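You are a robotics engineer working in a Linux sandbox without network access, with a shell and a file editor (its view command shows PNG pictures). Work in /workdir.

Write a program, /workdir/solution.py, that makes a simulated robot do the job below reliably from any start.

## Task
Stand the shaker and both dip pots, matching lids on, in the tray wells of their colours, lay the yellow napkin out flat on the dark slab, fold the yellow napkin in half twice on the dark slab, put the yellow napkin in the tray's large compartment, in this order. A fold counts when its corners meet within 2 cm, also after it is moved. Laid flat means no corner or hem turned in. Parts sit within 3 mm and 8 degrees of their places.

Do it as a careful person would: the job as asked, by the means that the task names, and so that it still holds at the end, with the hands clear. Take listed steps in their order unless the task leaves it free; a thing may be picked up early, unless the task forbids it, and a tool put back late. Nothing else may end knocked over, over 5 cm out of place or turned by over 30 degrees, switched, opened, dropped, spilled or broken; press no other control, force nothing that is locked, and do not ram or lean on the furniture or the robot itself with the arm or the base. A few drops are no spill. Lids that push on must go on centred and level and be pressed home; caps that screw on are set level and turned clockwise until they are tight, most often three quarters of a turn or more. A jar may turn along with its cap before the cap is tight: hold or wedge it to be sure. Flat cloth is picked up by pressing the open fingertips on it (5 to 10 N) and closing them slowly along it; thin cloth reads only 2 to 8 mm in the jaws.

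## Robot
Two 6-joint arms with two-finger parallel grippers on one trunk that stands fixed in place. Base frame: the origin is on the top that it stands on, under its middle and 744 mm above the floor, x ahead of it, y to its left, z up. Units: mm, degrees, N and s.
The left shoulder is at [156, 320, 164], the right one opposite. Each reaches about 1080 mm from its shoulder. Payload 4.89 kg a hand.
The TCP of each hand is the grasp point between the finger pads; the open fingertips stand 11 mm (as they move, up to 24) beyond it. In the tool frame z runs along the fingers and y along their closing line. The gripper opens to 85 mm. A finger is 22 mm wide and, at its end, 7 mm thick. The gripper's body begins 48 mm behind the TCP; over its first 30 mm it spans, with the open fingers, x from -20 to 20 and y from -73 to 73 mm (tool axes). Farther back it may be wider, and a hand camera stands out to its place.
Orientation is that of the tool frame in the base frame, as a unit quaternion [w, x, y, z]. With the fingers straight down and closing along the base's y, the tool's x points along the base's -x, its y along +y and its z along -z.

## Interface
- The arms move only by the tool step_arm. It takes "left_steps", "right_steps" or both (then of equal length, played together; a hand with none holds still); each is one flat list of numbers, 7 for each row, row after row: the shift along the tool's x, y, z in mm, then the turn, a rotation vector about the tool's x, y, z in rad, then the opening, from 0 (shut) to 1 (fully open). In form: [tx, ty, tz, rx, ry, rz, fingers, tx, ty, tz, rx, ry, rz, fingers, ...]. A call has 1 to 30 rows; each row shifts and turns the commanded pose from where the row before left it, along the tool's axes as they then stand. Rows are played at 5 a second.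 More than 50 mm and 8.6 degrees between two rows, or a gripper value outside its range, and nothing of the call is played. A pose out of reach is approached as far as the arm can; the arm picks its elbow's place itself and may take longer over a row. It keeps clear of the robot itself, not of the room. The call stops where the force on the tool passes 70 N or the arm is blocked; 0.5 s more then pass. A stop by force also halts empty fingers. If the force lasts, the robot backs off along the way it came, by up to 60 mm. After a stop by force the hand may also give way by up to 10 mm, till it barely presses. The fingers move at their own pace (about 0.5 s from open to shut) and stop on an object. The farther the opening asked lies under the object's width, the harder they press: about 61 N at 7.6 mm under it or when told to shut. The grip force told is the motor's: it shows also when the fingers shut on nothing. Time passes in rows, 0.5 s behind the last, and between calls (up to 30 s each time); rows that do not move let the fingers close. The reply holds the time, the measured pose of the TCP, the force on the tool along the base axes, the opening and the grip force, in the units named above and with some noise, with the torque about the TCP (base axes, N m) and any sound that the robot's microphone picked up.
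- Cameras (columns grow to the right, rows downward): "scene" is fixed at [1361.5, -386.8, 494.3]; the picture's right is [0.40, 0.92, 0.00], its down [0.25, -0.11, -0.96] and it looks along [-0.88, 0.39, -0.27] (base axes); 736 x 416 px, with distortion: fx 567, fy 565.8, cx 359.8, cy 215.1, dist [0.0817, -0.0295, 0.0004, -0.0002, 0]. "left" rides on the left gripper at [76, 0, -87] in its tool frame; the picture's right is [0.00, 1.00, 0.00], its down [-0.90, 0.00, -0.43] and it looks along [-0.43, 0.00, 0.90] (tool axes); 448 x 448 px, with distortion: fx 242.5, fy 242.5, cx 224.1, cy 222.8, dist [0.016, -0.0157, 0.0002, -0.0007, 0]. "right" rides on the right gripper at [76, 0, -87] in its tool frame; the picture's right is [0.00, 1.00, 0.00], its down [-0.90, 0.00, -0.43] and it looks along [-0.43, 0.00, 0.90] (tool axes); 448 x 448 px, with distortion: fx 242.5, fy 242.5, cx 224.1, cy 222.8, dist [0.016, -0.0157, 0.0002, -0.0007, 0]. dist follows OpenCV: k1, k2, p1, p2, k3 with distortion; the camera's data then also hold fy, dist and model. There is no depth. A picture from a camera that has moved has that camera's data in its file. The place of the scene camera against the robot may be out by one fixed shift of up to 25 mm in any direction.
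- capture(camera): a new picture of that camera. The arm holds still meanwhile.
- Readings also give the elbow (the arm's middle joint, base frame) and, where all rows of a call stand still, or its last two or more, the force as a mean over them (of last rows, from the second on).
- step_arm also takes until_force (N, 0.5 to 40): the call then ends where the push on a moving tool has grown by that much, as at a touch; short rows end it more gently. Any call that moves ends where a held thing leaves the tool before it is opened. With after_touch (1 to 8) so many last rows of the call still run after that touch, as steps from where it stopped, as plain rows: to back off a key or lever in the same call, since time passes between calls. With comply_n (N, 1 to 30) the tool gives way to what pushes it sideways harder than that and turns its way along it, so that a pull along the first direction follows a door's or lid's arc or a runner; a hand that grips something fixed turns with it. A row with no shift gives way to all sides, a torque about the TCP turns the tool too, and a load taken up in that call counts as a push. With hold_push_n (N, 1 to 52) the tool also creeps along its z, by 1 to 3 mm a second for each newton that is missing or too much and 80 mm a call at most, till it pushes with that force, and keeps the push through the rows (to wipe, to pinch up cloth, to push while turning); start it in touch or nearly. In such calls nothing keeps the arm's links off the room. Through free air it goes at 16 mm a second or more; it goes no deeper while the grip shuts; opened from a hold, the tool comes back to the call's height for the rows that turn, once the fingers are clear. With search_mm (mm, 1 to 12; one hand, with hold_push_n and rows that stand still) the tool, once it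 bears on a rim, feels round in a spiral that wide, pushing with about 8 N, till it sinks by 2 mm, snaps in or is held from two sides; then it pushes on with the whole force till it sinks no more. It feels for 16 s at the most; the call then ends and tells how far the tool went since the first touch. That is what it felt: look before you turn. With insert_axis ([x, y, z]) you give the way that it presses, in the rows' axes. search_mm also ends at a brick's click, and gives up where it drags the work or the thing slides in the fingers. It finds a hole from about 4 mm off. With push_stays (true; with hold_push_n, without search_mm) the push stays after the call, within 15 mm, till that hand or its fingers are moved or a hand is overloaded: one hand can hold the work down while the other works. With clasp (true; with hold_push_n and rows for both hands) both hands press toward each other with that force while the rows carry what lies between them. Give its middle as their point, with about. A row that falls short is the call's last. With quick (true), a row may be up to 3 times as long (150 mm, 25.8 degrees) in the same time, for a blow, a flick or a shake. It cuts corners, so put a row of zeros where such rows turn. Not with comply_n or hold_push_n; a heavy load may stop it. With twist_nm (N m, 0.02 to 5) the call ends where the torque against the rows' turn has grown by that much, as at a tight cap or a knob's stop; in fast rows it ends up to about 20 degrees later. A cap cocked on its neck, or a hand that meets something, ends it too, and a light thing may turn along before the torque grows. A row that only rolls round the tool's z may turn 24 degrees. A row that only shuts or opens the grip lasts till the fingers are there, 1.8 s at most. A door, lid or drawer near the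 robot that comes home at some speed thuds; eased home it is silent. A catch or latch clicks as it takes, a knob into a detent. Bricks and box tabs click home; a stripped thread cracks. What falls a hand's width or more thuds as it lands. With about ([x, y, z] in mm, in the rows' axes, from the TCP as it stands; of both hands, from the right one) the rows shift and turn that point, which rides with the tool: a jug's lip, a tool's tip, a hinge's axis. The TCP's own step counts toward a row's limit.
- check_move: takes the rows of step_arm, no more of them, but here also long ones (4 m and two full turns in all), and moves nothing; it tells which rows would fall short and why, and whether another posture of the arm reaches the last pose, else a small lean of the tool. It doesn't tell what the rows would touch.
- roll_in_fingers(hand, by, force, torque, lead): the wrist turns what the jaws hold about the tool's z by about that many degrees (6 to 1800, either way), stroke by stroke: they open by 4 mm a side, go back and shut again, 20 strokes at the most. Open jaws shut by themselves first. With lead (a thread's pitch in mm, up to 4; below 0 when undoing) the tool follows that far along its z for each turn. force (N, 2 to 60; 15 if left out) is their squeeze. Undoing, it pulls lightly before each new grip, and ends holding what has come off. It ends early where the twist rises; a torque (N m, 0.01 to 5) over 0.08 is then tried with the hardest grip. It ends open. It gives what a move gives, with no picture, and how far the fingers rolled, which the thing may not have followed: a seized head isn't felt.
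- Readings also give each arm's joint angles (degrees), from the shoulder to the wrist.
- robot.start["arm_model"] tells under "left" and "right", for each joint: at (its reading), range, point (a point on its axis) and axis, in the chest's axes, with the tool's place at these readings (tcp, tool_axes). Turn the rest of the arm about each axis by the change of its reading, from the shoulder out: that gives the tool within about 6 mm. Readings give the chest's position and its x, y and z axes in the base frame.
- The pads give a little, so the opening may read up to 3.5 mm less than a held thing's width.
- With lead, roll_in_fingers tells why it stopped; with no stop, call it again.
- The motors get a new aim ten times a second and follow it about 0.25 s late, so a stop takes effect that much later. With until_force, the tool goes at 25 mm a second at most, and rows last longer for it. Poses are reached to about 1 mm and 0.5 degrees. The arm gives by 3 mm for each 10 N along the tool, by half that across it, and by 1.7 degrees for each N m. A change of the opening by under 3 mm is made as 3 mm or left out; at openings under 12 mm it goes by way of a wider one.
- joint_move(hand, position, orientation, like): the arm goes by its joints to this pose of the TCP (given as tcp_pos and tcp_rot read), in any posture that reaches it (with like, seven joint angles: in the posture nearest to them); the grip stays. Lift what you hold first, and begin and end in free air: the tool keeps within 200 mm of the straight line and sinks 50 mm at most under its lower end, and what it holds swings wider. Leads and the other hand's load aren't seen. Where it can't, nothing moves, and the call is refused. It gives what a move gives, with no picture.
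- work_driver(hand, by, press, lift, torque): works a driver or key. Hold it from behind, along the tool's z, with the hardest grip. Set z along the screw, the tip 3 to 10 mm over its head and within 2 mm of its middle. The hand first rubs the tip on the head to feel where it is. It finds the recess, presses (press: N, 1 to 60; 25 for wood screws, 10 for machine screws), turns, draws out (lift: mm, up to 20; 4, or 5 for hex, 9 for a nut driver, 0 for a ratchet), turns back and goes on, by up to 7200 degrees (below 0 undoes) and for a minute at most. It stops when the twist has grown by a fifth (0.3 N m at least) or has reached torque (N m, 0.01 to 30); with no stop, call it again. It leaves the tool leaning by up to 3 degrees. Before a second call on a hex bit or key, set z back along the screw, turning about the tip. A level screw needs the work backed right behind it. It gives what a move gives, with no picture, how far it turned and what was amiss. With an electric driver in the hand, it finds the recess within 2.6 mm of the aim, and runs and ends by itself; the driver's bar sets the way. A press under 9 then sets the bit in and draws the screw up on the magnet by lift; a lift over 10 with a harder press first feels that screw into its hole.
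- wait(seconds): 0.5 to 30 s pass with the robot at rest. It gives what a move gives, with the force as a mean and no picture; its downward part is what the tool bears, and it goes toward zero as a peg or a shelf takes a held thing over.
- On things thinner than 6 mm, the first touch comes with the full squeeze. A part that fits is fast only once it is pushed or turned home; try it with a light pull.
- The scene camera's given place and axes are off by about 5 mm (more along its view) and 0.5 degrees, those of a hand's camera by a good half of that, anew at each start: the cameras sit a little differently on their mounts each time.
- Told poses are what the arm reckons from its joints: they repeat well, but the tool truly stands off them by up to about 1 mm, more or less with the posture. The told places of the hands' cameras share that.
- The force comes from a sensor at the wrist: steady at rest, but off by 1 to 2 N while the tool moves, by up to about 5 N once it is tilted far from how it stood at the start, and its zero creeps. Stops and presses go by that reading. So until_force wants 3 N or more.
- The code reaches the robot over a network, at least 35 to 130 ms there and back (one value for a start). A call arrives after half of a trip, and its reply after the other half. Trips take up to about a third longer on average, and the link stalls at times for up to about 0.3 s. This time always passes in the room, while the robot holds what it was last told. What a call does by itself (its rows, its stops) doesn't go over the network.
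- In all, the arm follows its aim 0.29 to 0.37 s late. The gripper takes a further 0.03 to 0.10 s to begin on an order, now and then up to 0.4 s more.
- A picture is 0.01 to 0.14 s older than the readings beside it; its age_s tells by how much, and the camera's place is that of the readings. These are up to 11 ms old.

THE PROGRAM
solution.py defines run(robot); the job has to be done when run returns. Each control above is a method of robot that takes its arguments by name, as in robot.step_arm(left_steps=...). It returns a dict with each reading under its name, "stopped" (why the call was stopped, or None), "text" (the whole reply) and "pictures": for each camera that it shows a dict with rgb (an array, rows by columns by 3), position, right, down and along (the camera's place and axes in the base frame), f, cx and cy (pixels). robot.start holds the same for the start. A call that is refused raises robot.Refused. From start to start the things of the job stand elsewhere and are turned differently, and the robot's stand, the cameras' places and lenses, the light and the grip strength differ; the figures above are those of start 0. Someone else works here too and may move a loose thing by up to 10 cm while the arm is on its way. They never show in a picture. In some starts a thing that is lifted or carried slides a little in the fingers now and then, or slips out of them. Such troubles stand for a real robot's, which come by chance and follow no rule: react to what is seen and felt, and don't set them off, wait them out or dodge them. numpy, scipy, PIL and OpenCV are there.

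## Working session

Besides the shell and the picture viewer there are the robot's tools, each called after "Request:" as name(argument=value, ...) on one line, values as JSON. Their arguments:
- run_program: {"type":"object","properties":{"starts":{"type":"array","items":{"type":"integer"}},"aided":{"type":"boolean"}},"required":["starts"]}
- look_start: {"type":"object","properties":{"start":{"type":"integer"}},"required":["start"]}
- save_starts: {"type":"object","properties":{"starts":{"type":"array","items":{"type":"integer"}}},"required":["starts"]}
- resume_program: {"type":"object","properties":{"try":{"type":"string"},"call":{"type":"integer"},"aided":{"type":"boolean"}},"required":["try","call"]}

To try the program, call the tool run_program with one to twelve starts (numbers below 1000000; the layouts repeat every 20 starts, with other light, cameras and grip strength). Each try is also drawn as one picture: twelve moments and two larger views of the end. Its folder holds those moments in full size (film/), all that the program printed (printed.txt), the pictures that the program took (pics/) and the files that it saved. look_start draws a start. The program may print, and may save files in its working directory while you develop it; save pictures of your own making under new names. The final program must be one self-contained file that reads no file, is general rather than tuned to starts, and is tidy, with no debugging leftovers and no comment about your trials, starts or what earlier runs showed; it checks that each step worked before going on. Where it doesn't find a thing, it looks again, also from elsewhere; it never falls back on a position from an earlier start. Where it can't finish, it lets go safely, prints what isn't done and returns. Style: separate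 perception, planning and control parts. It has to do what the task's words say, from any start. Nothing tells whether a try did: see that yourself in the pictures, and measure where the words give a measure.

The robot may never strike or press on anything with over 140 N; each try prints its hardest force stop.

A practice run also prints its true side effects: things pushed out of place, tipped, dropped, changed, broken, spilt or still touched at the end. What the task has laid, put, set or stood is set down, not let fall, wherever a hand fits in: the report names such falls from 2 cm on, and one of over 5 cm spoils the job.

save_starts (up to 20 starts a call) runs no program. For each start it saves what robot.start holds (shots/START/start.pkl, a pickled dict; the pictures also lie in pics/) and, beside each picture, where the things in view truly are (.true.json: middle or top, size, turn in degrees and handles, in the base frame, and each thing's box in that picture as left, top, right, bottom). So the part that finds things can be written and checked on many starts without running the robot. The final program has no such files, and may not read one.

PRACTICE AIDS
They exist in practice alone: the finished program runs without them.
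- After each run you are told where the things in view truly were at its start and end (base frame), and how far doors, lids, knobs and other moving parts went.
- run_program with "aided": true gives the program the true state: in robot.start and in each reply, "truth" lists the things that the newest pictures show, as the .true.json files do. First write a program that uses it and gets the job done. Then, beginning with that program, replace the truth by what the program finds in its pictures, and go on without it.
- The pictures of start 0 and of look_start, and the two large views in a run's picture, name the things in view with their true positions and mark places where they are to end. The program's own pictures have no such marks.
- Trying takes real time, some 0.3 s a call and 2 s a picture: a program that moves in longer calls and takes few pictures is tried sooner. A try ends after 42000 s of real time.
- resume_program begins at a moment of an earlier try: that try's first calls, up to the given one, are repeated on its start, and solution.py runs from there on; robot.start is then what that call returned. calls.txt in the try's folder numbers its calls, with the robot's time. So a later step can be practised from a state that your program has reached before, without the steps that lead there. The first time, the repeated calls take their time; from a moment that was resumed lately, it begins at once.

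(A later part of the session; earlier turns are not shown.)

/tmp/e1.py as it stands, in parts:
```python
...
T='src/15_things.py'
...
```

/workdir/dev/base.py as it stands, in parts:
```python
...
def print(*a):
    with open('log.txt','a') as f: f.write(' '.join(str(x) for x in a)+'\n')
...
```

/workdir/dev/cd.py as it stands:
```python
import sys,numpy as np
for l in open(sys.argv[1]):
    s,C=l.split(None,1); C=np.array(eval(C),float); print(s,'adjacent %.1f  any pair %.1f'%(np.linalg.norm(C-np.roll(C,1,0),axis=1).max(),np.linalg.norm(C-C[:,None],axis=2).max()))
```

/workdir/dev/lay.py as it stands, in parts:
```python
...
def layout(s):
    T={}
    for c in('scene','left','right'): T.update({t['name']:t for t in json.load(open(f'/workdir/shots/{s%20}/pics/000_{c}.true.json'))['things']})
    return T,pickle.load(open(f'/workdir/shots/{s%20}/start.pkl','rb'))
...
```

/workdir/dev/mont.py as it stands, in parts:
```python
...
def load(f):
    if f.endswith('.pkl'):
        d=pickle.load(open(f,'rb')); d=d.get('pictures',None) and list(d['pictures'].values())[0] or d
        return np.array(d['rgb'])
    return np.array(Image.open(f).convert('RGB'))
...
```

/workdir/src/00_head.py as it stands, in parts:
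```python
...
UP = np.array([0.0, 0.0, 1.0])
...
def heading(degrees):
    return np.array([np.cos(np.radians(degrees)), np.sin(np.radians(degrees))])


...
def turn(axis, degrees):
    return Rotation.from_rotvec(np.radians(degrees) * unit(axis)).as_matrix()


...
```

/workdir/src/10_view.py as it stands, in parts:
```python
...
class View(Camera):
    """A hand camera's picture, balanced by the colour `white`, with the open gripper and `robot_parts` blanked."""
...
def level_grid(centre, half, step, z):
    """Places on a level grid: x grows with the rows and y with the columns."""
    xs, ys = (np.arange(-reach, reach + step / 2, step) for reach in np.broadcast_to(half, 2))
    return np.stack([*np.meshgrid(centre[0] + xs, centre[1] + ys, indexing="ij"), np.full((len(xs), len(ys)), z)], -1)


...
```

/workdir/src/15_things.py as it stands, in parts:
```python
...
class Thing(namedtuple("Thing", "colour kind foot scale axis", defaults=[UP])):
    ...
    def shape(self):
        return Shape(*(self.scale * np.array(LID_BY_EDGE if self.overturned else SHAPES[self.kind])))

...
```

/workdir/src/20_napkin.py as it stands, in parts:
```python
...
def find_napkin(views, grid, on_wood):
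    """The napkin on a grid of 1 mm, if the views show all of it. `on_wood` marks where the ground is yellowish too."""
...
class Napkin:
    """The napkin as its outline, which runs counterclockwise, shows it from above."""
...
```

View /tmp/m.png

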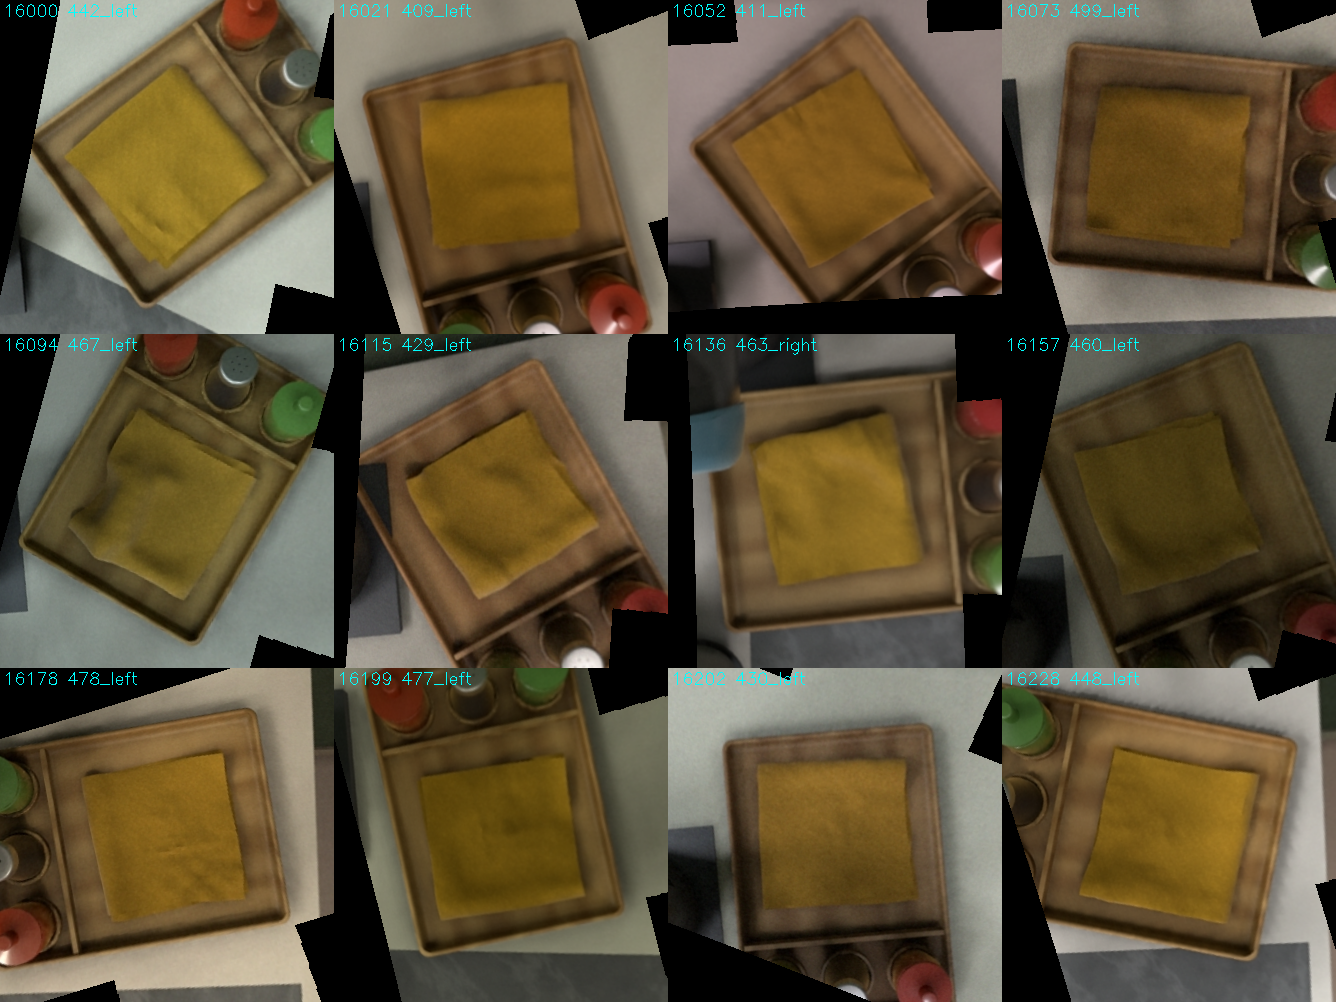

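Request:
run_program(starts=[17003,17024,17045,17066,17087,17109,17130,17151,17160,17194,17213,17236])

```text
start 17003: the program ran to its end; ended at 1149 s after 498 calls; force stops 0; side effects: none; picture: runs/058_start17003/film.png
truly, at the start (base frame, mm): bamboo tasting tray middle [333.0, 426.0, 7.0], turned 80.0 degrees; salsa pot middle [157.0, -191.0, 18.0], turned -175.0 degrees; salsa pot lid middle [303.0, -176.0, 10.0], turned 78.0 degrees; guacamole pot middle [440.0, -232.0, 18.0], turned -1.0 degrees; guacamole pot lid middle [411.0, -432.0, 10.0], turned 34.0 degrees; pepper shaker middle [313.0, -323.0, 28.0], turned 124.0 degrees; yellow napkin middle [249.0, 75.0, 1.0], its own corners [[246.0, 177.0, -3.0], [375.0, 234.0, -4.0], [313.0, 133.0, -1.0], [217.0, -102.0, -3.0]], 44% lying open; dark slab top [300.0, 54.0, -4.0], turned -93.0 degrees; tray's large compartment top [380.0, 419.0, 2.0], turned 80.0 degrees
truly, at the end (base frame, mm): bamboo tasting tray middle [332.0, 426.0, 7.0], turned 81.0 degrees; salsa pot middle [195.0, 364.0, 25.0], turned 95.0 degrees; salsa pot lid middle [195.0, 363.0, 54.0], turned 98.0 degrees; guacamole pot middle [221.0, 527.0, 25.0], turned -66.0 degrees; guacamole pot lid middle [221.0, 527.0, 54.0], turned -138.0 degrees; pepper shaker middle [210.0, 446.0, 34.0], turned 77.0 degrees; yellow napkin middle [384.0, 410.0, 5.0], its own corners [[291.0, 350.0, 9.0], [294.0, 348.0, 8.0], [294.0, 350.0, 3.0], [296.0, 352.0, 9.0]], 26% lying open; dark slab top [300.0, 54.0, -4.0], turned -93.0 degrees; tray's large compartment top [379.0, 418.0, 2.0], turned 81.0 degrees
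Trouble: a move stopped in row 1 (left hand): the held thing left the tool; the commanded pose is now the measured one.
Trouble: a move stopped in row 1 (left hand): the held thing left the tool; the commanded pose is now the measured one.
Done.

start 17024: the program ran to its end; ended at 995 s after 440 calls; force stops 0; side effects: none; picture: runs/058_start17024/film.png
truly, at the start (base frame, mm): bamboo tasting tray middle [379.0, 457.0, 5.0], turned 152.0 degrees; salsa pot middle [67.0, -159.0, 17.0], turned -101.0 degrees; salsa pot lid middle [173.0, -348.0, 9.0], turned -137.0 degrees; guacamole pot middle [434.0, -200.0, 17.0], turned -57.0 degrees; guacamole pot lid middle [344.0, -374.0, 9.0], turned 150.0 degrees; pepper shaker middle [221.0, -188.0, 26.0], turned -128.0 degrees; yellow napkin middle [263.0, 79.0, 1.0], its own corners [[279.0, 180.0, -4.0], [415.0, 213.0, -4.0], [336.0, 127.0, -2.0], [199.0, -89.0, -4.0]], 43% lying open; dark slab top [307.0, 65.0, -5.0], turned -96.0 degrees; tray's large compartment top [400.0, 498.0, 1.0], turned 152.0 degrees
truly, at the end (base frame, mm): bamboo tasting tray middle [380.0, 457.0, 5.0], turned 153.0 degrees; salsa pot middle [394.0, 312.0, 23.0], turned 119.0 degrees; salsa pot lid middle [395.0, 311.0, 51.0], turned 153.0 degrees; guacamole pot middle [253.0, 386.0, 23.0], turned -127.0 degrees; guacamole pot lid middle [254.0, 385.0, 51.0], turned 110.0 degrees; pepper shaker middle [324.0, 348.0, 32.0], turned 121.0 degrees; yellow napkin middle [402.0, 504.0, 4.0], its own corners [[299.0, 462.0, 2.0], [309.0, 463.0, 13.0], [303.0, 460.0, 4.0], [301.0, 461.0, 3.0]], 27% lying open; dark slab top [307.0, 65.0, -5.0], turned -96.0 degrees; tray's large compartment top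 [401.0, 498.0, 1.0], turned 153.0 degrees
Trouble: the fingers didn't get round the green lid.
Done.

start 17045: the program ran to its end; ended at 813 s after 378 calls; force stops 0; side effects: none; picture: runs/058_start17045/film.png
truly, at the start (base frame, mm): bamboo tasting tray middle [463.0, 421.0, 4.0], turned 165.0 degrees; salsa pot middle [7.0, -131.0, 16.0], turned -96.0 degrees; salsa pot lid middle [219.0, -428.0, 8.0], turned 159.0 degrees; guacamole pot middle [333.0, -335.0, 16.0], turned -44.0 degrees; guacamole pot lid middle [149.0, -209.0, 8.0], turned 102.0 degrees; pepper shaker middle [407.0, -252.0, 25.0], turned 47.0 degrees; yellow napkin middle [297.0, 36.0, -1.0], its own corners [[315.0, 137.0, -5.0], [452.0, 169.0, -6.0], [372.0, 81.0, -4.0], [227.0, -129.0, -5.0]], 43% lying open; dark slab top [318.0, 6.0, -6.0], turned -100.0 degrees; tray's large compartment top [475.0, 466.0, 0.0], turned 165.0 degrees
truly, at the end (base frame, mm): bamboo tasting tray middle [462.0, 421.0, 4.0], turned 165.0 degrees; salsa pot middle [507.0, 282.0, 22.0], turned 155.0 degrees; salsa pot lid middle [506.0, 282.0, 50.0], turned 79.0 degrees; guacamole pot middle [353.0, 323.0, 22.0], turned -114.0 degrees; guacamole pot lid middle [352.0, 323.0, 50.0], turned -108.0 degrees; pepper shaker middle [430.0, 303.0, 31.0], turned 17.0 degrees; yellow napkin middle [467.0, 479.0, 2.0], its own corners [[406.0, 561.0, 8.0], [402.0, 565.0, 2.0], [407.0, 558.0, 2.0], [405.0, 562.0, 0.0]], 26% lying open; dark slab top [318.0, 6.0, -6.0], turned -100.0 degrees; tray's large compartment top [474.0, 465.0, 0.0], turned 165.0 degrees
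Done.

start 17066: the program ran to its end; ended at 809 s after 363 calls; force stops 0; side effects: none; picture: runs/058_start17066/film.png
truly, at the start (base frame, mm): bamboo tasting tray middle [334.0, 441.0, -1.0], turned 90.0 degrees; salsa pot middle [436.0, -158.0, 10.0], turned 157.0 degrees; salsa pot lid middle [182.0, -325.0, 3.0], turned -112.0 degrees; guacamole pot middle [258.0, -238.0, 10.0], turned -60.0 degrees; guacamole pot lid middle [206.0, -137.0, 3.0], turned 31.0 degrees; pepper shaker middle [453.0, -391.0, 18.0], turned 62.0 degrees; yellow napkin middle [376.0, 109.0, -4.0], its own corners [[390.0, 211.0, -9.0], [526.0, 248.0, -9.0], [449.0, 157.0, -7.0], [314.0, -60.0, -8.0]], 43% lying open; dark slab top [340.0, 89.0, -10.0], turned -96.0 degrees; tray's large compartment top [375.0, 441.0, -4.0], turned 90.0 degrees
truly, at the end (base frame, mm): bamboo tasting tray middle [334.0, 441.0, -1.0], turned 90.0 degrees; salsa pot middle [223.0, 371.0, 15.0], turned 57.0 degrees; salsa pot lid middle [223.0, 371.0, 41.0], turned 168.0 degrees; guacamole pot middle [224.0, 514.0, 15.0], turned -159.0 degrees; guacamole pot lid middle [223.0, 514.0, 41.0], turned -60.0 degrees; pepper shaker middle [224.0, 440.0, 24.0], turned -8.0 degrees; yellow napkin middle [370.0, 434.0, -2.0], its own corners [[448.0, 359.0, -4.0], [453.0, 363.0, -1.0], [453.0, 366.0, -1.0], [447.0, 361.0, 0.0]], 26% lying open; dark slab top [340.0, 89.0, -10.0], turned -96.0 degrees; tray's large compartment top [375.0, 441.0, -4.0], turned 90.0 degrees
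Done.

start 17087: the program ran to its end; ended at 1303 s after 596 calls; force stops 0; side effects: none; picture: runs/058_start17087/film.png
truly, at the start (base frame, mm): bamboo tasting tray middle [310.0, 314.0, 2.0], turned 177.0 degrees; salsa pot middle [309.0, -326.0, 13.0], turned 110.0 degrees; salsa pot lid middle [560.0, -299.0, 5.0], turned -119.0 degrees; guacamole pot middle [473.0, -299.0, 13.0], turned 88.0 degrees; guacamole pot lid middle [182.0, -310.0, 5.0], turned -81.0 degrees; pepper shaker middle [450.0, -438.0, 21.0], turned -66.0 degrees; yellow napkin middle [313.0, -41.0, -2.0], its own corners [[306.0, 61.0, -7.0], [433.0, 124.0, -7.0], [375.0, 20.0, -5.0], [283.0, -219.0, -6.0]], 44% lying open; dark slab top [324.0, -70.0, -8.0], turned -88.0 degrees; tray's large compartment top [313.0, 358.0, -2.0], turned 177.0 degrees
truly, at the end (base frame, mm): bamboo tasting tray middle [310.0, 315.0, 2.0], turned 177.0 degrees; salsa pot middle [379.0, 196.0, 18.0], turned 60.0 degrees; salsa pot lid middle [379.0, 195.0, 45.0], turned -110.0 degrees; guacamole pot middle [229.0, 207.0, 18.0], turned -11.0 degrees; guacamole pot lid middle [229.0, 206.0, 45.0], turned -174.0 degrees; pepper shaker middle [304.0, 202.0, 27.0], turned -26.0 degrees; yellow napkin middle [309.0, 357.0, 0.0], its own corners [[222.0, 288.0, -2.0], [228.0, 291.0, 8.0], [224.0, 294.0, 0.0], [232.0, 289.0, 0.0]], 26% lying open; dark slab top [324.0, -70.0, -8.0], turned -88.0 degrees; tray's large compartment top [313.0, 358.0, -2.0], turned 177.0 degrees
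Trouble: the fingers didn't get round the grey shaker.
Trouble: the green lid doesn't meet its seat.
Done.

start 17109: the program ran to its end; ended at 847 s after 374 calls; force stops 0; side effects: none; picture: runs/058_start17109/film.png
truly, at the start (base frame, mm): bamboo tasting tray middle [323.0, 432.0, 1.0], turned -102.0 degrees; salsa pot middle [409.0, -265.0, 12.0], turned -143.0 degrees; salsa pot lid middle [322.0, -407.0, 4.0], turned 134.0 degrees; guacamole pot middle [431.0, -389.0, 12.0], turned 157.0 degrees; guacamole pot lid middle [156.0, -314.0, 4.0], turned 41.0 degrees; pepper shaker middle [313.0, -288.0, 21.0], turned 127.0 degrees; yellow napkin middle [323.0, 13.0, -4.0], its own corners [[328.0, 116.0, -9.0], [461.0, 163.0, -9.0], [391.0, 68.0, -7.0], [277.0, -161.0, -8.0]], 43% lying open; dark slab top [313.0, 25.0, -10.0], turned -96.0 degrees; tray's large compartment top [278.0, 441.0, -3.0], turned -102.0 degrees
truly, at the end (base frame, mm): bamboo tasting tray middle [323.0, 432.0, 1.0], turned -102.0 degrees; salsa pot middle [456.0, 484.0, 18.0], turned 138.0 degrees; salsa pot lid middle [456.0, 484.0, 46.0], turned -65.0 degrees; guacamole pot middle [425.0, 329.0, 18.0], turned -53.0 degrees; guacamole pot lid middle [424.0, 330.0, 46.0], turned -70.0 degrees; pepper shaker middle [440.0, 407.0, 27.0], turned -93.0 degrees; yellow napkin middle [276.0, 455.0, 0.0], its own corners [[212.0, 543.0, 0.0], [218.0, 540.0, 9.0], [215.0, 541.0, -3.0], [215.0, 538.0, -2.0]], 26% lying open; dark slab top [313.0, 25.0, -10.0], turned -96.0 degrees; tray's large compartment top [278.0, 441.0, -3.0], turned -102.0 degrees
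Done.

start 17130: the program ran to its end; ended at 854 s after 396 calls; force stops 0; side effects: none; picture: runs/058_start17130/film.png
truly, at the start (base frame, mm): bamboo tasting tray middle [306.0, 363.0, 6.0], turned -110.0 degrees; salsa pot middle [396.0, -259.0, 17.0], turned 119.0 degrees; salsa pot lid middle [184.0, -294.0, 10.0], turned 80.0 degrees; guacamole pot middle [274.0, -501.0, 17.0], turned -17.0 degrees; guacamole pot lid middle [94.0, -301.0, 10.0], turned 21.0 degrees; pepper shaker middle [197.0, -217.0, 25.0], turned -144.0 degrees; yellow napkin middle [241.0, 12.0, 2.0], its own corners [[254.0, 113.0, -2.0], [391.0, 150.0, -3.0], [313.0, 59.0, 0.0], [179.0, -157.0, -2.0]], 43% lying open; dark slab top [268.0, 3.0, -3.0], turned -99.0 degrees; tray's large compartment top [266.0, 377.0, 3.0], turned -110.0 degrees
truly, at the end (base frame, mm): bamboo tasting tray middle [305.0, 362.0, 6.0], turned -111.0 degrees; salsa pot middle [435.0, 391.0, 23.0], turned 100.0 degrees; salsa pot lid middle [435.0, 391.0, 49.0], turned -150.0 degrees; guacamole pot middle [384.0, 255.0, 23.0], turned -77.0 degrees; guacamole pot lid middle [383.0, 254.0, 49.0], turned -145.0 degrees; pepper shaker middle [410.0, 323.0, 31.0], turned -177.0 degrees; yellow napkin middle [260.0, 389.0, 5.0], its own corners [[167.0, 326.0, 4.0], [166.0, 326.0, 3.0], [175.0, 328.0, 8.0], [171.0, 329.0, 7.0]], 27% lying open; dark slab top [268.0, 3.0, -3.0], turned -99.0 degrees; tray's large compartment top [266.0, 377.0, 3.0], turned -111.0 degrees
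Done.

start 17151: the program ran to its end; ended at 814 s after 351 calls; force stops 0; side effects: none; picture: runs/058_start17151/film.png
truly, at the start (base frame, mm): bamboo tasting tray middle [334.0, 465.0, 5.0], turned 174.0 degrees; salsa pot middle [438.0, -195.0, 16.0], turned 172.0 degrees; salsa pot lid middle [189.0, -321.0, 9.0], turned 140.0 degrees; guacamole pot middle [287.0, -283.0, 16.0], turned 73.0 degrees; guacamole pot lid middle [249.0, -433.0, 9.0], turned 157.0 degrees; pepper shaker middle [76.0, -198.0, 25.0], turned 138.0 degrees; yellow napkin middle [251.0, 64.0, 1.0], its own corners [[278.0, 162.0, -3.0], [419.0, 180.0, -4.0], [329.0, 101.0, -2.0], [168.0, -95.0, -3.0]], 43% lying open; dark slab top [282.0, 66.0, -5.0], turned -95.0 degrees; tray's large compartment top [339.0, 507.0, 1.0], turned 174.0 degrees
truly, at the end (base frame, mm): bamboo tasting tray middle [334.0, 464.0, 5.0], turned 174.0 degrees; salsa pot middle [396.0, 343.0, 22.0], turned -28.0 degrees; salsa pot lid middle [395.0, 342.0, 48.0], turned 90.0 degrees; guacamole pot middle [248.0, 359.0, 22.0], turned 63.0 degrees; guacamole pot lid middle [247.0, 358.0, 48.0], turned 97.0 degrees; pepper shaker middle [323.0, 351.0, 30.0], turned -82.0 degrees; yellow napkin middle [344.0, 511.0, 5.0], its own corners [[410.0, 422.0, 9.0], [411.0, 430.0, 7.0], [412.0, 433.0, 2.0], [405.0, 423.0, 10.0]], 25% lying open; dark slab top [282.0, 66.0, -5.0], turned -95.0 degrees; tray's large compartment top [339.0, 507.0, 1.0], turned 174.0 degrees
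Done.

start 17160: the program ran to its end; ended at 1165 s after 458 calls; force stops 0; side effects: none; picture: runs/058_start17160/film.png
truly, at the start (base frame, mm): bamboo tasting tray middle [371.0, 497.0, 5.0], turned -59.0 degrees; salsa pot middle [-82.0, -144.0, 16.0], turned 50.0 degrees; salsa pot lid middle [80.0, -99.0, 8.0], turned -134.0 degrees; guacamole pot middle [105.0, -299.0, 16.0], turned -128.0 degrees; guacamole pot lid middle [194.0, -242.0, 8.0], turned -53.0 degrees; pepper shaker middle [-87.0, 60.0, 24.0], turned -142.0 degrees; yellow napkin middle [242.0, 128.0, 1.0], its own corners [[304.0, 209.0, -3.0], [441.0, 174.0, -4.0], [328.0, 133.0, -2.0], [105.0, 13.0, -3.0]], 43% lying open; dark slab top [222.0, 125.0, -4.0], turned -122.0 degrees; tray's large compartment top [335.0, 476.0, 1.0], turned -59.0 degrees
truly, at the end (base frame, mm): bamboo tasting tray middle [371.0, 497.0, 5.0], turned -59.0 degrees; salsa pot middle [429.0, 618.0, 21.0], turned 20.0 degrees; salsa pot lid middle [429.0, 617.0, 47.0], turned -144.0 degrees; guacamole pot middle [505.0, 490.0, 21.0], turned -178.0 degrees; guacamole pot lid middle [505.0, 489.0, 47.0], turned 87.0 degrees; pepper shaker middle [468.0, 555.0, 30.0], turned -141.0 degrees; yellow napkin middle [339.0, 469.0, 4.0], its own corners [[302.0, 365.0, 3.0], [309.0, 363.0, 2.0], [317.0, 369.0, 6.0], [311.0, 369.0, 5.0]], 27% lying open; dark slab top [222.0, 125.0, -4.0], turned -122.0 degrees; tray's large compartment top [335.0, 476.0, 1.0], turned -59.0 degrees
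Trouble: no arm reaches both the grey shaker and its place.
Trouble: the fingers didn't get round the green pot.
Done.

start 17194: the program ran to its end; ended at 982 s after 454 calls; force stops 0; side effects: none; picture: runs/058_start17194/film.png
truly, at the start (base frame, mm): bamboo tasting tray middle [340.0, 462.0, 9.0], turned -35.0 degrees; salsa pot middle [297.0, -421.0, 19.0], turned -149.0 degrees; salsa pot lid middle [479.0, -225.0, 12.0], turned 147.0 degrees; guacamole pot middle [411.0, -441.0, 19.0], turned 160.0 degrees; guacamole pot lid middle [418.0, -335.0, 12.0], turned -110.0 degrees; pepper shaker middle [95.0, -279.0, 27.0], turned -41.0 degrees; yellow napkin middle [295.0, 32.0, 5.0], its own corners [[286.0, 133.0, 1.0], [412.0, 200.0, 0.0], [356.0, 94.0, 2.0], [270.0, -146.0, 1.0]], 44% lying open; dark slab top [331.0, 31.0, -1.0], turned -96.0 degrees; tray's large compartment top [316.0, 428.0, 5.0], turned -35.0 degrees
truly, at the end (base frame, mm): bamboo tasting tray middle [340.0, 463.0, 9.0], turned -35.0 degrees; salsa pot middle [343.0, 594.0, 25.0], turned 21.0 degrees; salsa pot lid middle [344.0, 593.0, 50.0], turned 46.0 degrees; guacamole pot middle [461.0, 512.0, 25.0], turned 39.0 degrees; guacamole pot lid middle [462.0, 512.0, 50.0], turned 150.0 degrees; pepper shaker middle [402.0, 553.0, 33.0], turned 159.0 degrees; yellow napkin middle [318.0, 439.0, 10.0], its own corners [[316.0, 544.0, 11.0], [310.0, 551.0, 9.0], [294.0, 536.0, 11.0], [298.0, 541.0, 13.0]], 27% lying open; dark slab top [331.0, 31.0, -1.0], turned -96.0 degrees; tray's large compartment top [316.0, 429.0, 5.0], turned -35.0 degrees
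Done.

start 17213: the program ran to its end; ended at 917 s after 423 calls; force stops 0; side effects: none; picture: runs/058_start17213/film.png
truly, at the start (base frame, mm): bamboo tasting tray middle [364.0, 396.0, 8.0], turned -101.0 degrees; salsa pot middle [449.0, -210.0, 19.0], turned -144.0 degrees; salsa pot lid middle [438.0, -312.0, 12.0], turned 104.0 degrees; guacamole pot middle [206.0, -325.0, 19.0], turned 92.0 degrees; guacamole pot lid middle [337.0, -356.0, 12.0], turned 180.0 degrees; pepper shaker middle [298.0, -212.0, 28.0], turned -28.0 degrees; yellow napkin middle [279.0, 48.0, 4.0], its own corners [[284.0, 149.0, 0.0], [417.0, 197.0, -1.0], [347.0, 100.0, 1.0], [229.0, -126.0, 0.0]], 43% lying open; dark slab top [303.0, 20.0, -1.0], turned -93.0 degrees; tray's large compartment top [321.0, 404.0, 4.0], turned -101.0 degrees
truly, at the end (base frame, mm): bamboo tasting tray middle [364.0, 397.0, 8.0], turned -101.0 degrees; salsa pot middle [492.0, 450.0, 25.0], turned 109.0 degrees; salsa pot lid middle [492.0, 449.0, 52.0], turned -142.0 degrees; guacamole pot middle [463.0, 299.0, 25.0], turned -41.0 degrees; guacamole pot lid middle [464.0, 299.0, 52.0], turned -39.0 degrees; pepper shaker middle [477.0, 375.0, 34.0], turned -42.0 degrees; yellow napkin middle [319.0, 401.0, 9.0], its own corners [[391.0, 319.0, 11.0], [395.0, 318.0, 5.0], [380.0, 319.0, 13.0], [376.0, 312.0, 11.0]], 27% lying open; dark slab top [303.0, 20.0, -1.0], turned -93.0 degrees; tray's large compartment top [321.0, 406.0, 4.0], turned -101.0 degrees
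Trouble: a move stopped in row 16 (left hand): the held thing left the tool; the commanded pose is now the measured one.
Done.

start 17236: the program ran to its end; ended at 1042 s after 430 calls; force stops 0; side effects: none; picture: runs/058_start17236/film.png
truly, at the start (base frame, mm): bamboo tasting tray middle [216.0, 193.0, 7.0], turned -89.0 degrees; salsa pot middle [224.0, -494.0, 19.0], turned 10.0 degrees; salsa pot lid middle [-4.0, -259.0, 11.0], turned 55.0 degrees; guacamole pot middle [274.0, -637.0, 19.0], turned -171.0 degrees; guacamole pot lid middle [379.0, -445.0, 11.0], turned -37.0 degrees; pepper shaker middle [208.0, -389.0, 28.0], turned -48.0 degrees; yellow napkin middle [255.0, -134.0, 2.0], its own corners [[266.0, -33.0, -2.0], [401.0, 8.0, -3.0], [326.0, -85.0, -1.0], [198.0, -305.0, -2.0]], 43% lying open; dark slab top [261.0, -138.0, -3.0], turned -93.0 degrees; tray's large compartment top [169.0, 193.0, 3.0], turned -89.0 degrees; wooden rolling pin middle [-54.0, -961.0, 177.0], turned -85.0 degrees
truly, at the end (base frame, mm): bamboo tasting tray middle [215.0, 194.0, 7.0], turned -89.0 degrees; salsa pot middle [338.0, 277.0, 25.0], turned -70.0 degrees; salsa pot lid middle [337.0, 276.0, 54.0], turned -175.0 degrees; guacamole pot middle [339.0, 115.0, 25.0], turned 179.0 degrees; guacamole pot lid middle [340.0, 114.0, 54.0], turned -17.0 degrees; pepper shaker middle [338.0, 196.0, 34.0], turned 131.0 degrees; yellow napkin middle [167.0, 191.0, 7.0], its own corners [[89.0, 117.0, 10.0], [92.0, 114.0, 7.0], [96.0, 117.0, 3.0], [91.0, 117.0, 10.0]], 26% lying open; dark slab top [261.0, -138.0, -3.0], turned -93.0 degrees; tray's large compartment top [168.0, 193.0, 3.0], turned -89.0 degrees
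Trouble: the fingers didn't get round the grey shaker.
Done.
```

```bash
cd /workdir && cat dev/old/src26/*.py | cmp - solution.py; cat > dev/c058.txt <<'EOF'
17003 [[291,350,9],[294,348,8],[294,350,3],[296,352,9]]
17024 [[299,462,2],[309,463,13],[303,460,4],[301,461,3]]
17045 [[406,561,8],[402,565,2],[407,558,2],[405,562,0]]
17066 [[448,359,-4],[453,363,-1],[453,366,-1],[447,361,0]]
17087 [[222,288,-2],[228,291,8],[224,294,0],[232,289,0]]
17109 [[212,543,0],[218,540,9],[215,541,-3],[215,538,-2]]
17130 [[167,326,4],[166,326,3],[175,328,8],[171,329,7]]
17151 [[410,422,9],[411,430,7],[412,433,2],[405,423,10]]
17160 [[302,365,3],[309,363,2],[317,369,6],[311,369,5]]
17194 [[316,544,11],[310,551,9],[294,536,11],[298,541,13]]
17213 [[391,319,11],[395,318,5],[380,319,13],[376,312,11]]
17236 [[89,117,10],[92,114,7],[96,117,3],[91,117,10]]
EOF
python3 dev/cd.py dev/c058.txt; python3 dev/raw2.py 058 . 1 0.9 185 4
```

```text
17003 adjacent 6.6  any pair 6.7
17024 adjacent 14.9  any pair 14.9
17045 adjacent 8.6  any pair 8.6
17066 adjacent 7.9  any pair 9.1
17087 adjacent 12.0  any pair 12.0
17109 adjacent 12.4  any pair 12.4
17130 adjacent 10.5  any pair 10.5
17151 adjacent 14.6  any pair 14.6
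17160 adjacent 10.8  any pair 15.8
17194 adjacent 22.0  any pair 23.4
17213 adjacent 17.0  any pair 20.8
17236 adjacent 8.6  any pair 9.9
```

View /tmp/m.png

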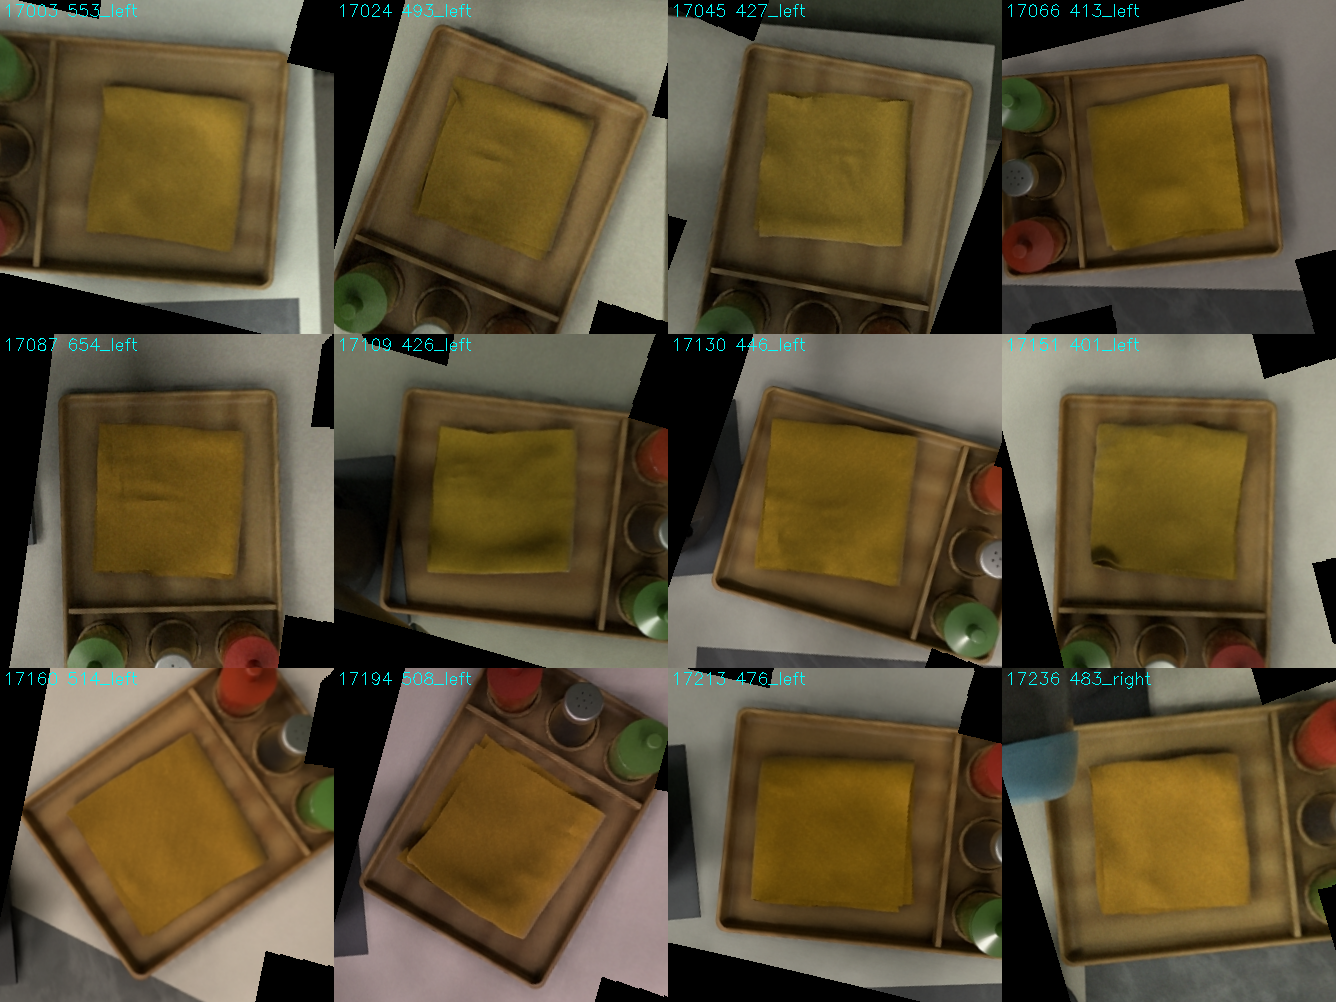

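```bash
cd /workdir && python3 dev/raw2.py 058 '17194|17213' 6 1.0 185 4
```

```text
(no output)
```

View /tmp/m.png

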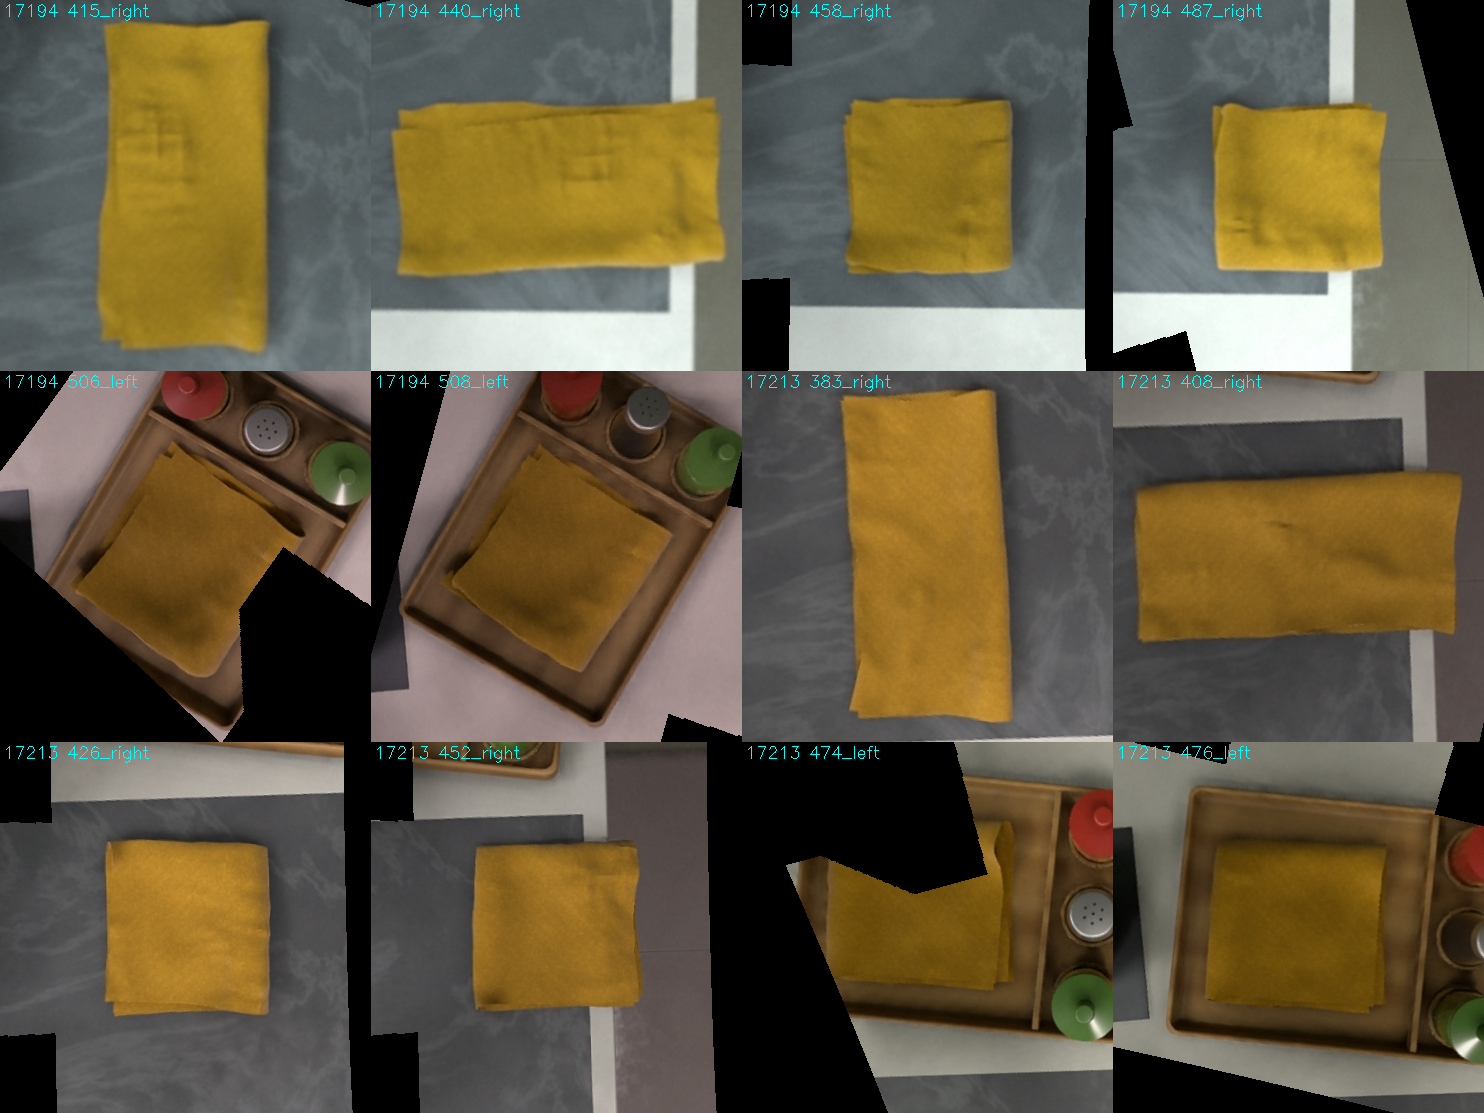

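```bash
cd /workdir && cat > dev/an55.py <<'EOF'
"""un-aided runs: outlines at each cloth stage -> /tmp/o55.pk"""
import sys,json,glob,re; sys.path.insert(0,'dev'); from data import *; from lay import layout
globals().update(src()); out={}
for d in sorted(sum((glob.glob('runs/%s_*'%r) for r in sys.argv[2:]),[])):
    s=int(d.split('start')[1]); T,st=layout(s%20); sl=T.get('dark slab',{'top':[282,66,-5],'yaw':-95}); S=np.array(sl['top'],float); yaw=sl['yaw']+90
    fs=[f for f in sorted(glob.glob(d+'/pics/*.png'),key=lambda f:int(os.path.basename(f).split('_')[0])) if 'scene' not in f]; seq=[]
    for f in fs[::-1][:14]:
        j=json.load(open(f[:-3]+'json')); j['rgb']=cv2.imread(f)[...,::-1]; g=level_grid(S[:2]+40*heading(yaw),330,1,S[2]+3); n=find_napkin([View(j)],g,np.zeros(g.shape[:2],bool))
        if n is None: continue
        seq.append((os.path.basename(f)[:-4],(n.outline-S[:2])@turn(UP,yaw)[:2,:2]))
        if n.area>85000: break
    out[s]=seq[::-1]; print(s,[(a,int(Napkin(o).area/1000)) for a,o in out[s]],flush=True)
pickle.dump(out,open(sys.argv[1],'wb'))
EOF
(python3 dev/an55.py dev/o55a.pk 054 057 > /tmp/a & python3 dev/an55.py dev/o55b.pk 058 > /tmp/b; wait); cat /tmp/a /tmp/b | sed "s/[()',]//g; s/_right/r/g; s/_left/l/g" | cut -c1-110; cat dev/an43.py
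```

```text
15000 [460r 102 480r 51 503l 49 521l 27 543r 26]
15021 [349r 99 369r 50 393r 48 411r 26 435r 22]
15042 [400r 102 419r 52 443r 51 461r 26 490r 25]
15063 [293r 102 313r 51 339r 50 358r 27 383r 26]
15084 [395r 25 436r 25]
15105 [326r 100 346r 51 377r 48 395r 26 418r 25]
15126 [384r 98 403r 48 428r 48 446r 25 471r 25]
15147 [301r 97 321r 47 345r 47 365r 25 390r 25]
15168 [373r 99 393r 49 421r 49 439r 25 463r 25]
15189 [300r 99 319r 49 348r 48 366r 25 391r 26]
15210 [365r 100 384r 49 407r 48 426r 26 453r 25]
15231 [293r 101 313r 50 342r 50 360r 26 386r 26]
16000 [334r 101 354r 51 379l 49 399l 26 421r 25]
16021 [301r 98 321r 49 346r 47 364r 26 388r 24]
16052 [296r 100 316r 51 340r 48 359r 26 390r 24]
16073 [389r 98 408r 48 433r 48 452r 26 478r 26]
16094 [348r 101 368r 51 398r 50 416r 26 446r 25]
16115 [313r 98 333r 48 358r 48 376r 25 408r 25]
16136 [352r 98 371r 48 394r 48 412r 25 437r 26]
16157 [388r 26 424r 25 439r 25]
16178 [362r 98 382r 50 408r 49 427r 25 457r 25]
16199 [368r 100 388r 50 411r 48 429r 26 455r 26]
16202 [322r 98 340r 48 365r 46 383r 25 409r 24]
16228 [340r 100 360r 49 387r 49 405r 26 427r 26]
17003 [440r 102 459r 51 483r 50 501r 26 532r 26]
17024 [384r 102 403r 52 428r 50 446r 27 472r 26]
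17045 [356r 27 406r 27]
17066 [300r 99 320r 49 349r 48 367r 25 392r 25]
17087 [580r 26 633r 25]
17109 [315r 101 335r 50 364r 48 382r 25 405r 25]
17130 [335r 100 353r 49 377r 48 396r 25 425r 25]
17151 [293r 97 312r 48 337r 48 356r 25 379r 24]
17160 [406r 101 426r 50 450l 49 470l 27 493r 26]
17194 [395r 99 415r 50 440r 50 458r 26 487r 25]
17213 [364r 98 383r 48 408r 48 426r 26 452r 25]
17236 [369r 100 388r 49 415r 50 433r 26 461r 26]
"""pair offsets in the napkin's frame (u: fold 2's way, v: fold 1's way) by stage"""
import sys,glob,json
exec(''.join(open(f).read() for f in sorted(glob.glob('/workdir/src/*.py'))))
np.set_printoptions(linewidth=220,suppress=True,precision=1)
def frame(r,C,chir):
    n=Napkin(np.array(r['outline'])); d=C.mean(0)[:2]-n.centre; u=heading(n.box(bearing(d)-45*chir)[1]); return np.array([[*u,0],[*(chir*left_of(u)),0],[0,0,1]]).T
L=[]
for run in [a for a in sys.argv[1:] if a[0]!='-']:
  for d in sorted(glob.glob('/workdir/runs/%s_*'%run)):
    try: R=[json.loads(l) for l in open(d+'/rec.jsonl')]
    except: continue
    T=[r['tag'] for r in R]
    for i in range(len(R)-4):
        if T[i:i+5]!=['f1','a','f2','b','in'] or len(R[i+2]['holds'])<2: continue
        f1,a,f2,b,st=R[i:i+5]; mv=lambda r:np.linalg.norm(np.array(r['C1'])-r['C0'],axis=1)>150
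        m1,m2=mv(f1),mv(f2)
        try: o=[np.flatnonzero((m1==p)&(m2==q))[0] for p,q in((0,0),(1,0),(1,1),(0,1))]
        except: continue
        C=[np.array(r['C1'])[o] for r in(f1,a,f2,b,st)]
        if np.linalg.norm(C[2]-np.roll(C[2],1,0),axis=1).max()>35: continue
        chir=np.sign((C[2].mean(0)[:2]-np.mean(f2['outline'],0))@left_of(-heading(f2['slab'][1])))
        Ms=[frame(r,c,chir) for r,c in zip((f2,b,st),C[2:])]; v=-heading(f1['box'][1]); M0=np.array([[*(-chir*left_of(v)),0],[*v,0],[0,0,1]]).T
        X=[c@M for c,M in zip(C,[M0,Ms[0],*Ms])]
        P=np.array([[x[1]-x[0],(x[2]-x[3])*[(-1,1)[k>1],1,1],x[2]-x[1],x[3]-x[0]] for k,x in enumerate(X)]); P[:2,2:,0]=0
        L.append(dict(name=d[-4:],P=P,R=R[i:i+5],X=X,M=Ms[0],chir=chir))
P=np.array([l['P'] for l in L])
if __name__=='__main__':
  print(len(P))
  for k,s in enumerate(('f1','a','f2','b','in')): print('%-3s'%s,' | '.join(n+' '+' '.join('%5.1f±%.1f'%(m,q) for m,q in zip(P[:,k,j].mean(0),P[:,k,j].std(0))) for j,n in enumerate(('low','up','inner','outer'))))
  for k,s in ((3,'b-f2'),(4,'in-f2')): D=P[:,k]-P[:,2]; print(s,' | '.join(n+' '+' '.join('%5.1f±%.1f'%(m,q) for m,q in zip(D[:,j].mean(0),D[:,j].std(0))) for j,n in enumerate(('low','up','inner','outer'))))
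  if '-v' in sys.argv:
    for l in L: print(l['name'],'L%d'%l['R'][2]['leans'][1],' | '.join(' '.join('%d,%d'%tuple(p[:2]) for p in l['P'][k]) for k in(1,2,3,4)))
```

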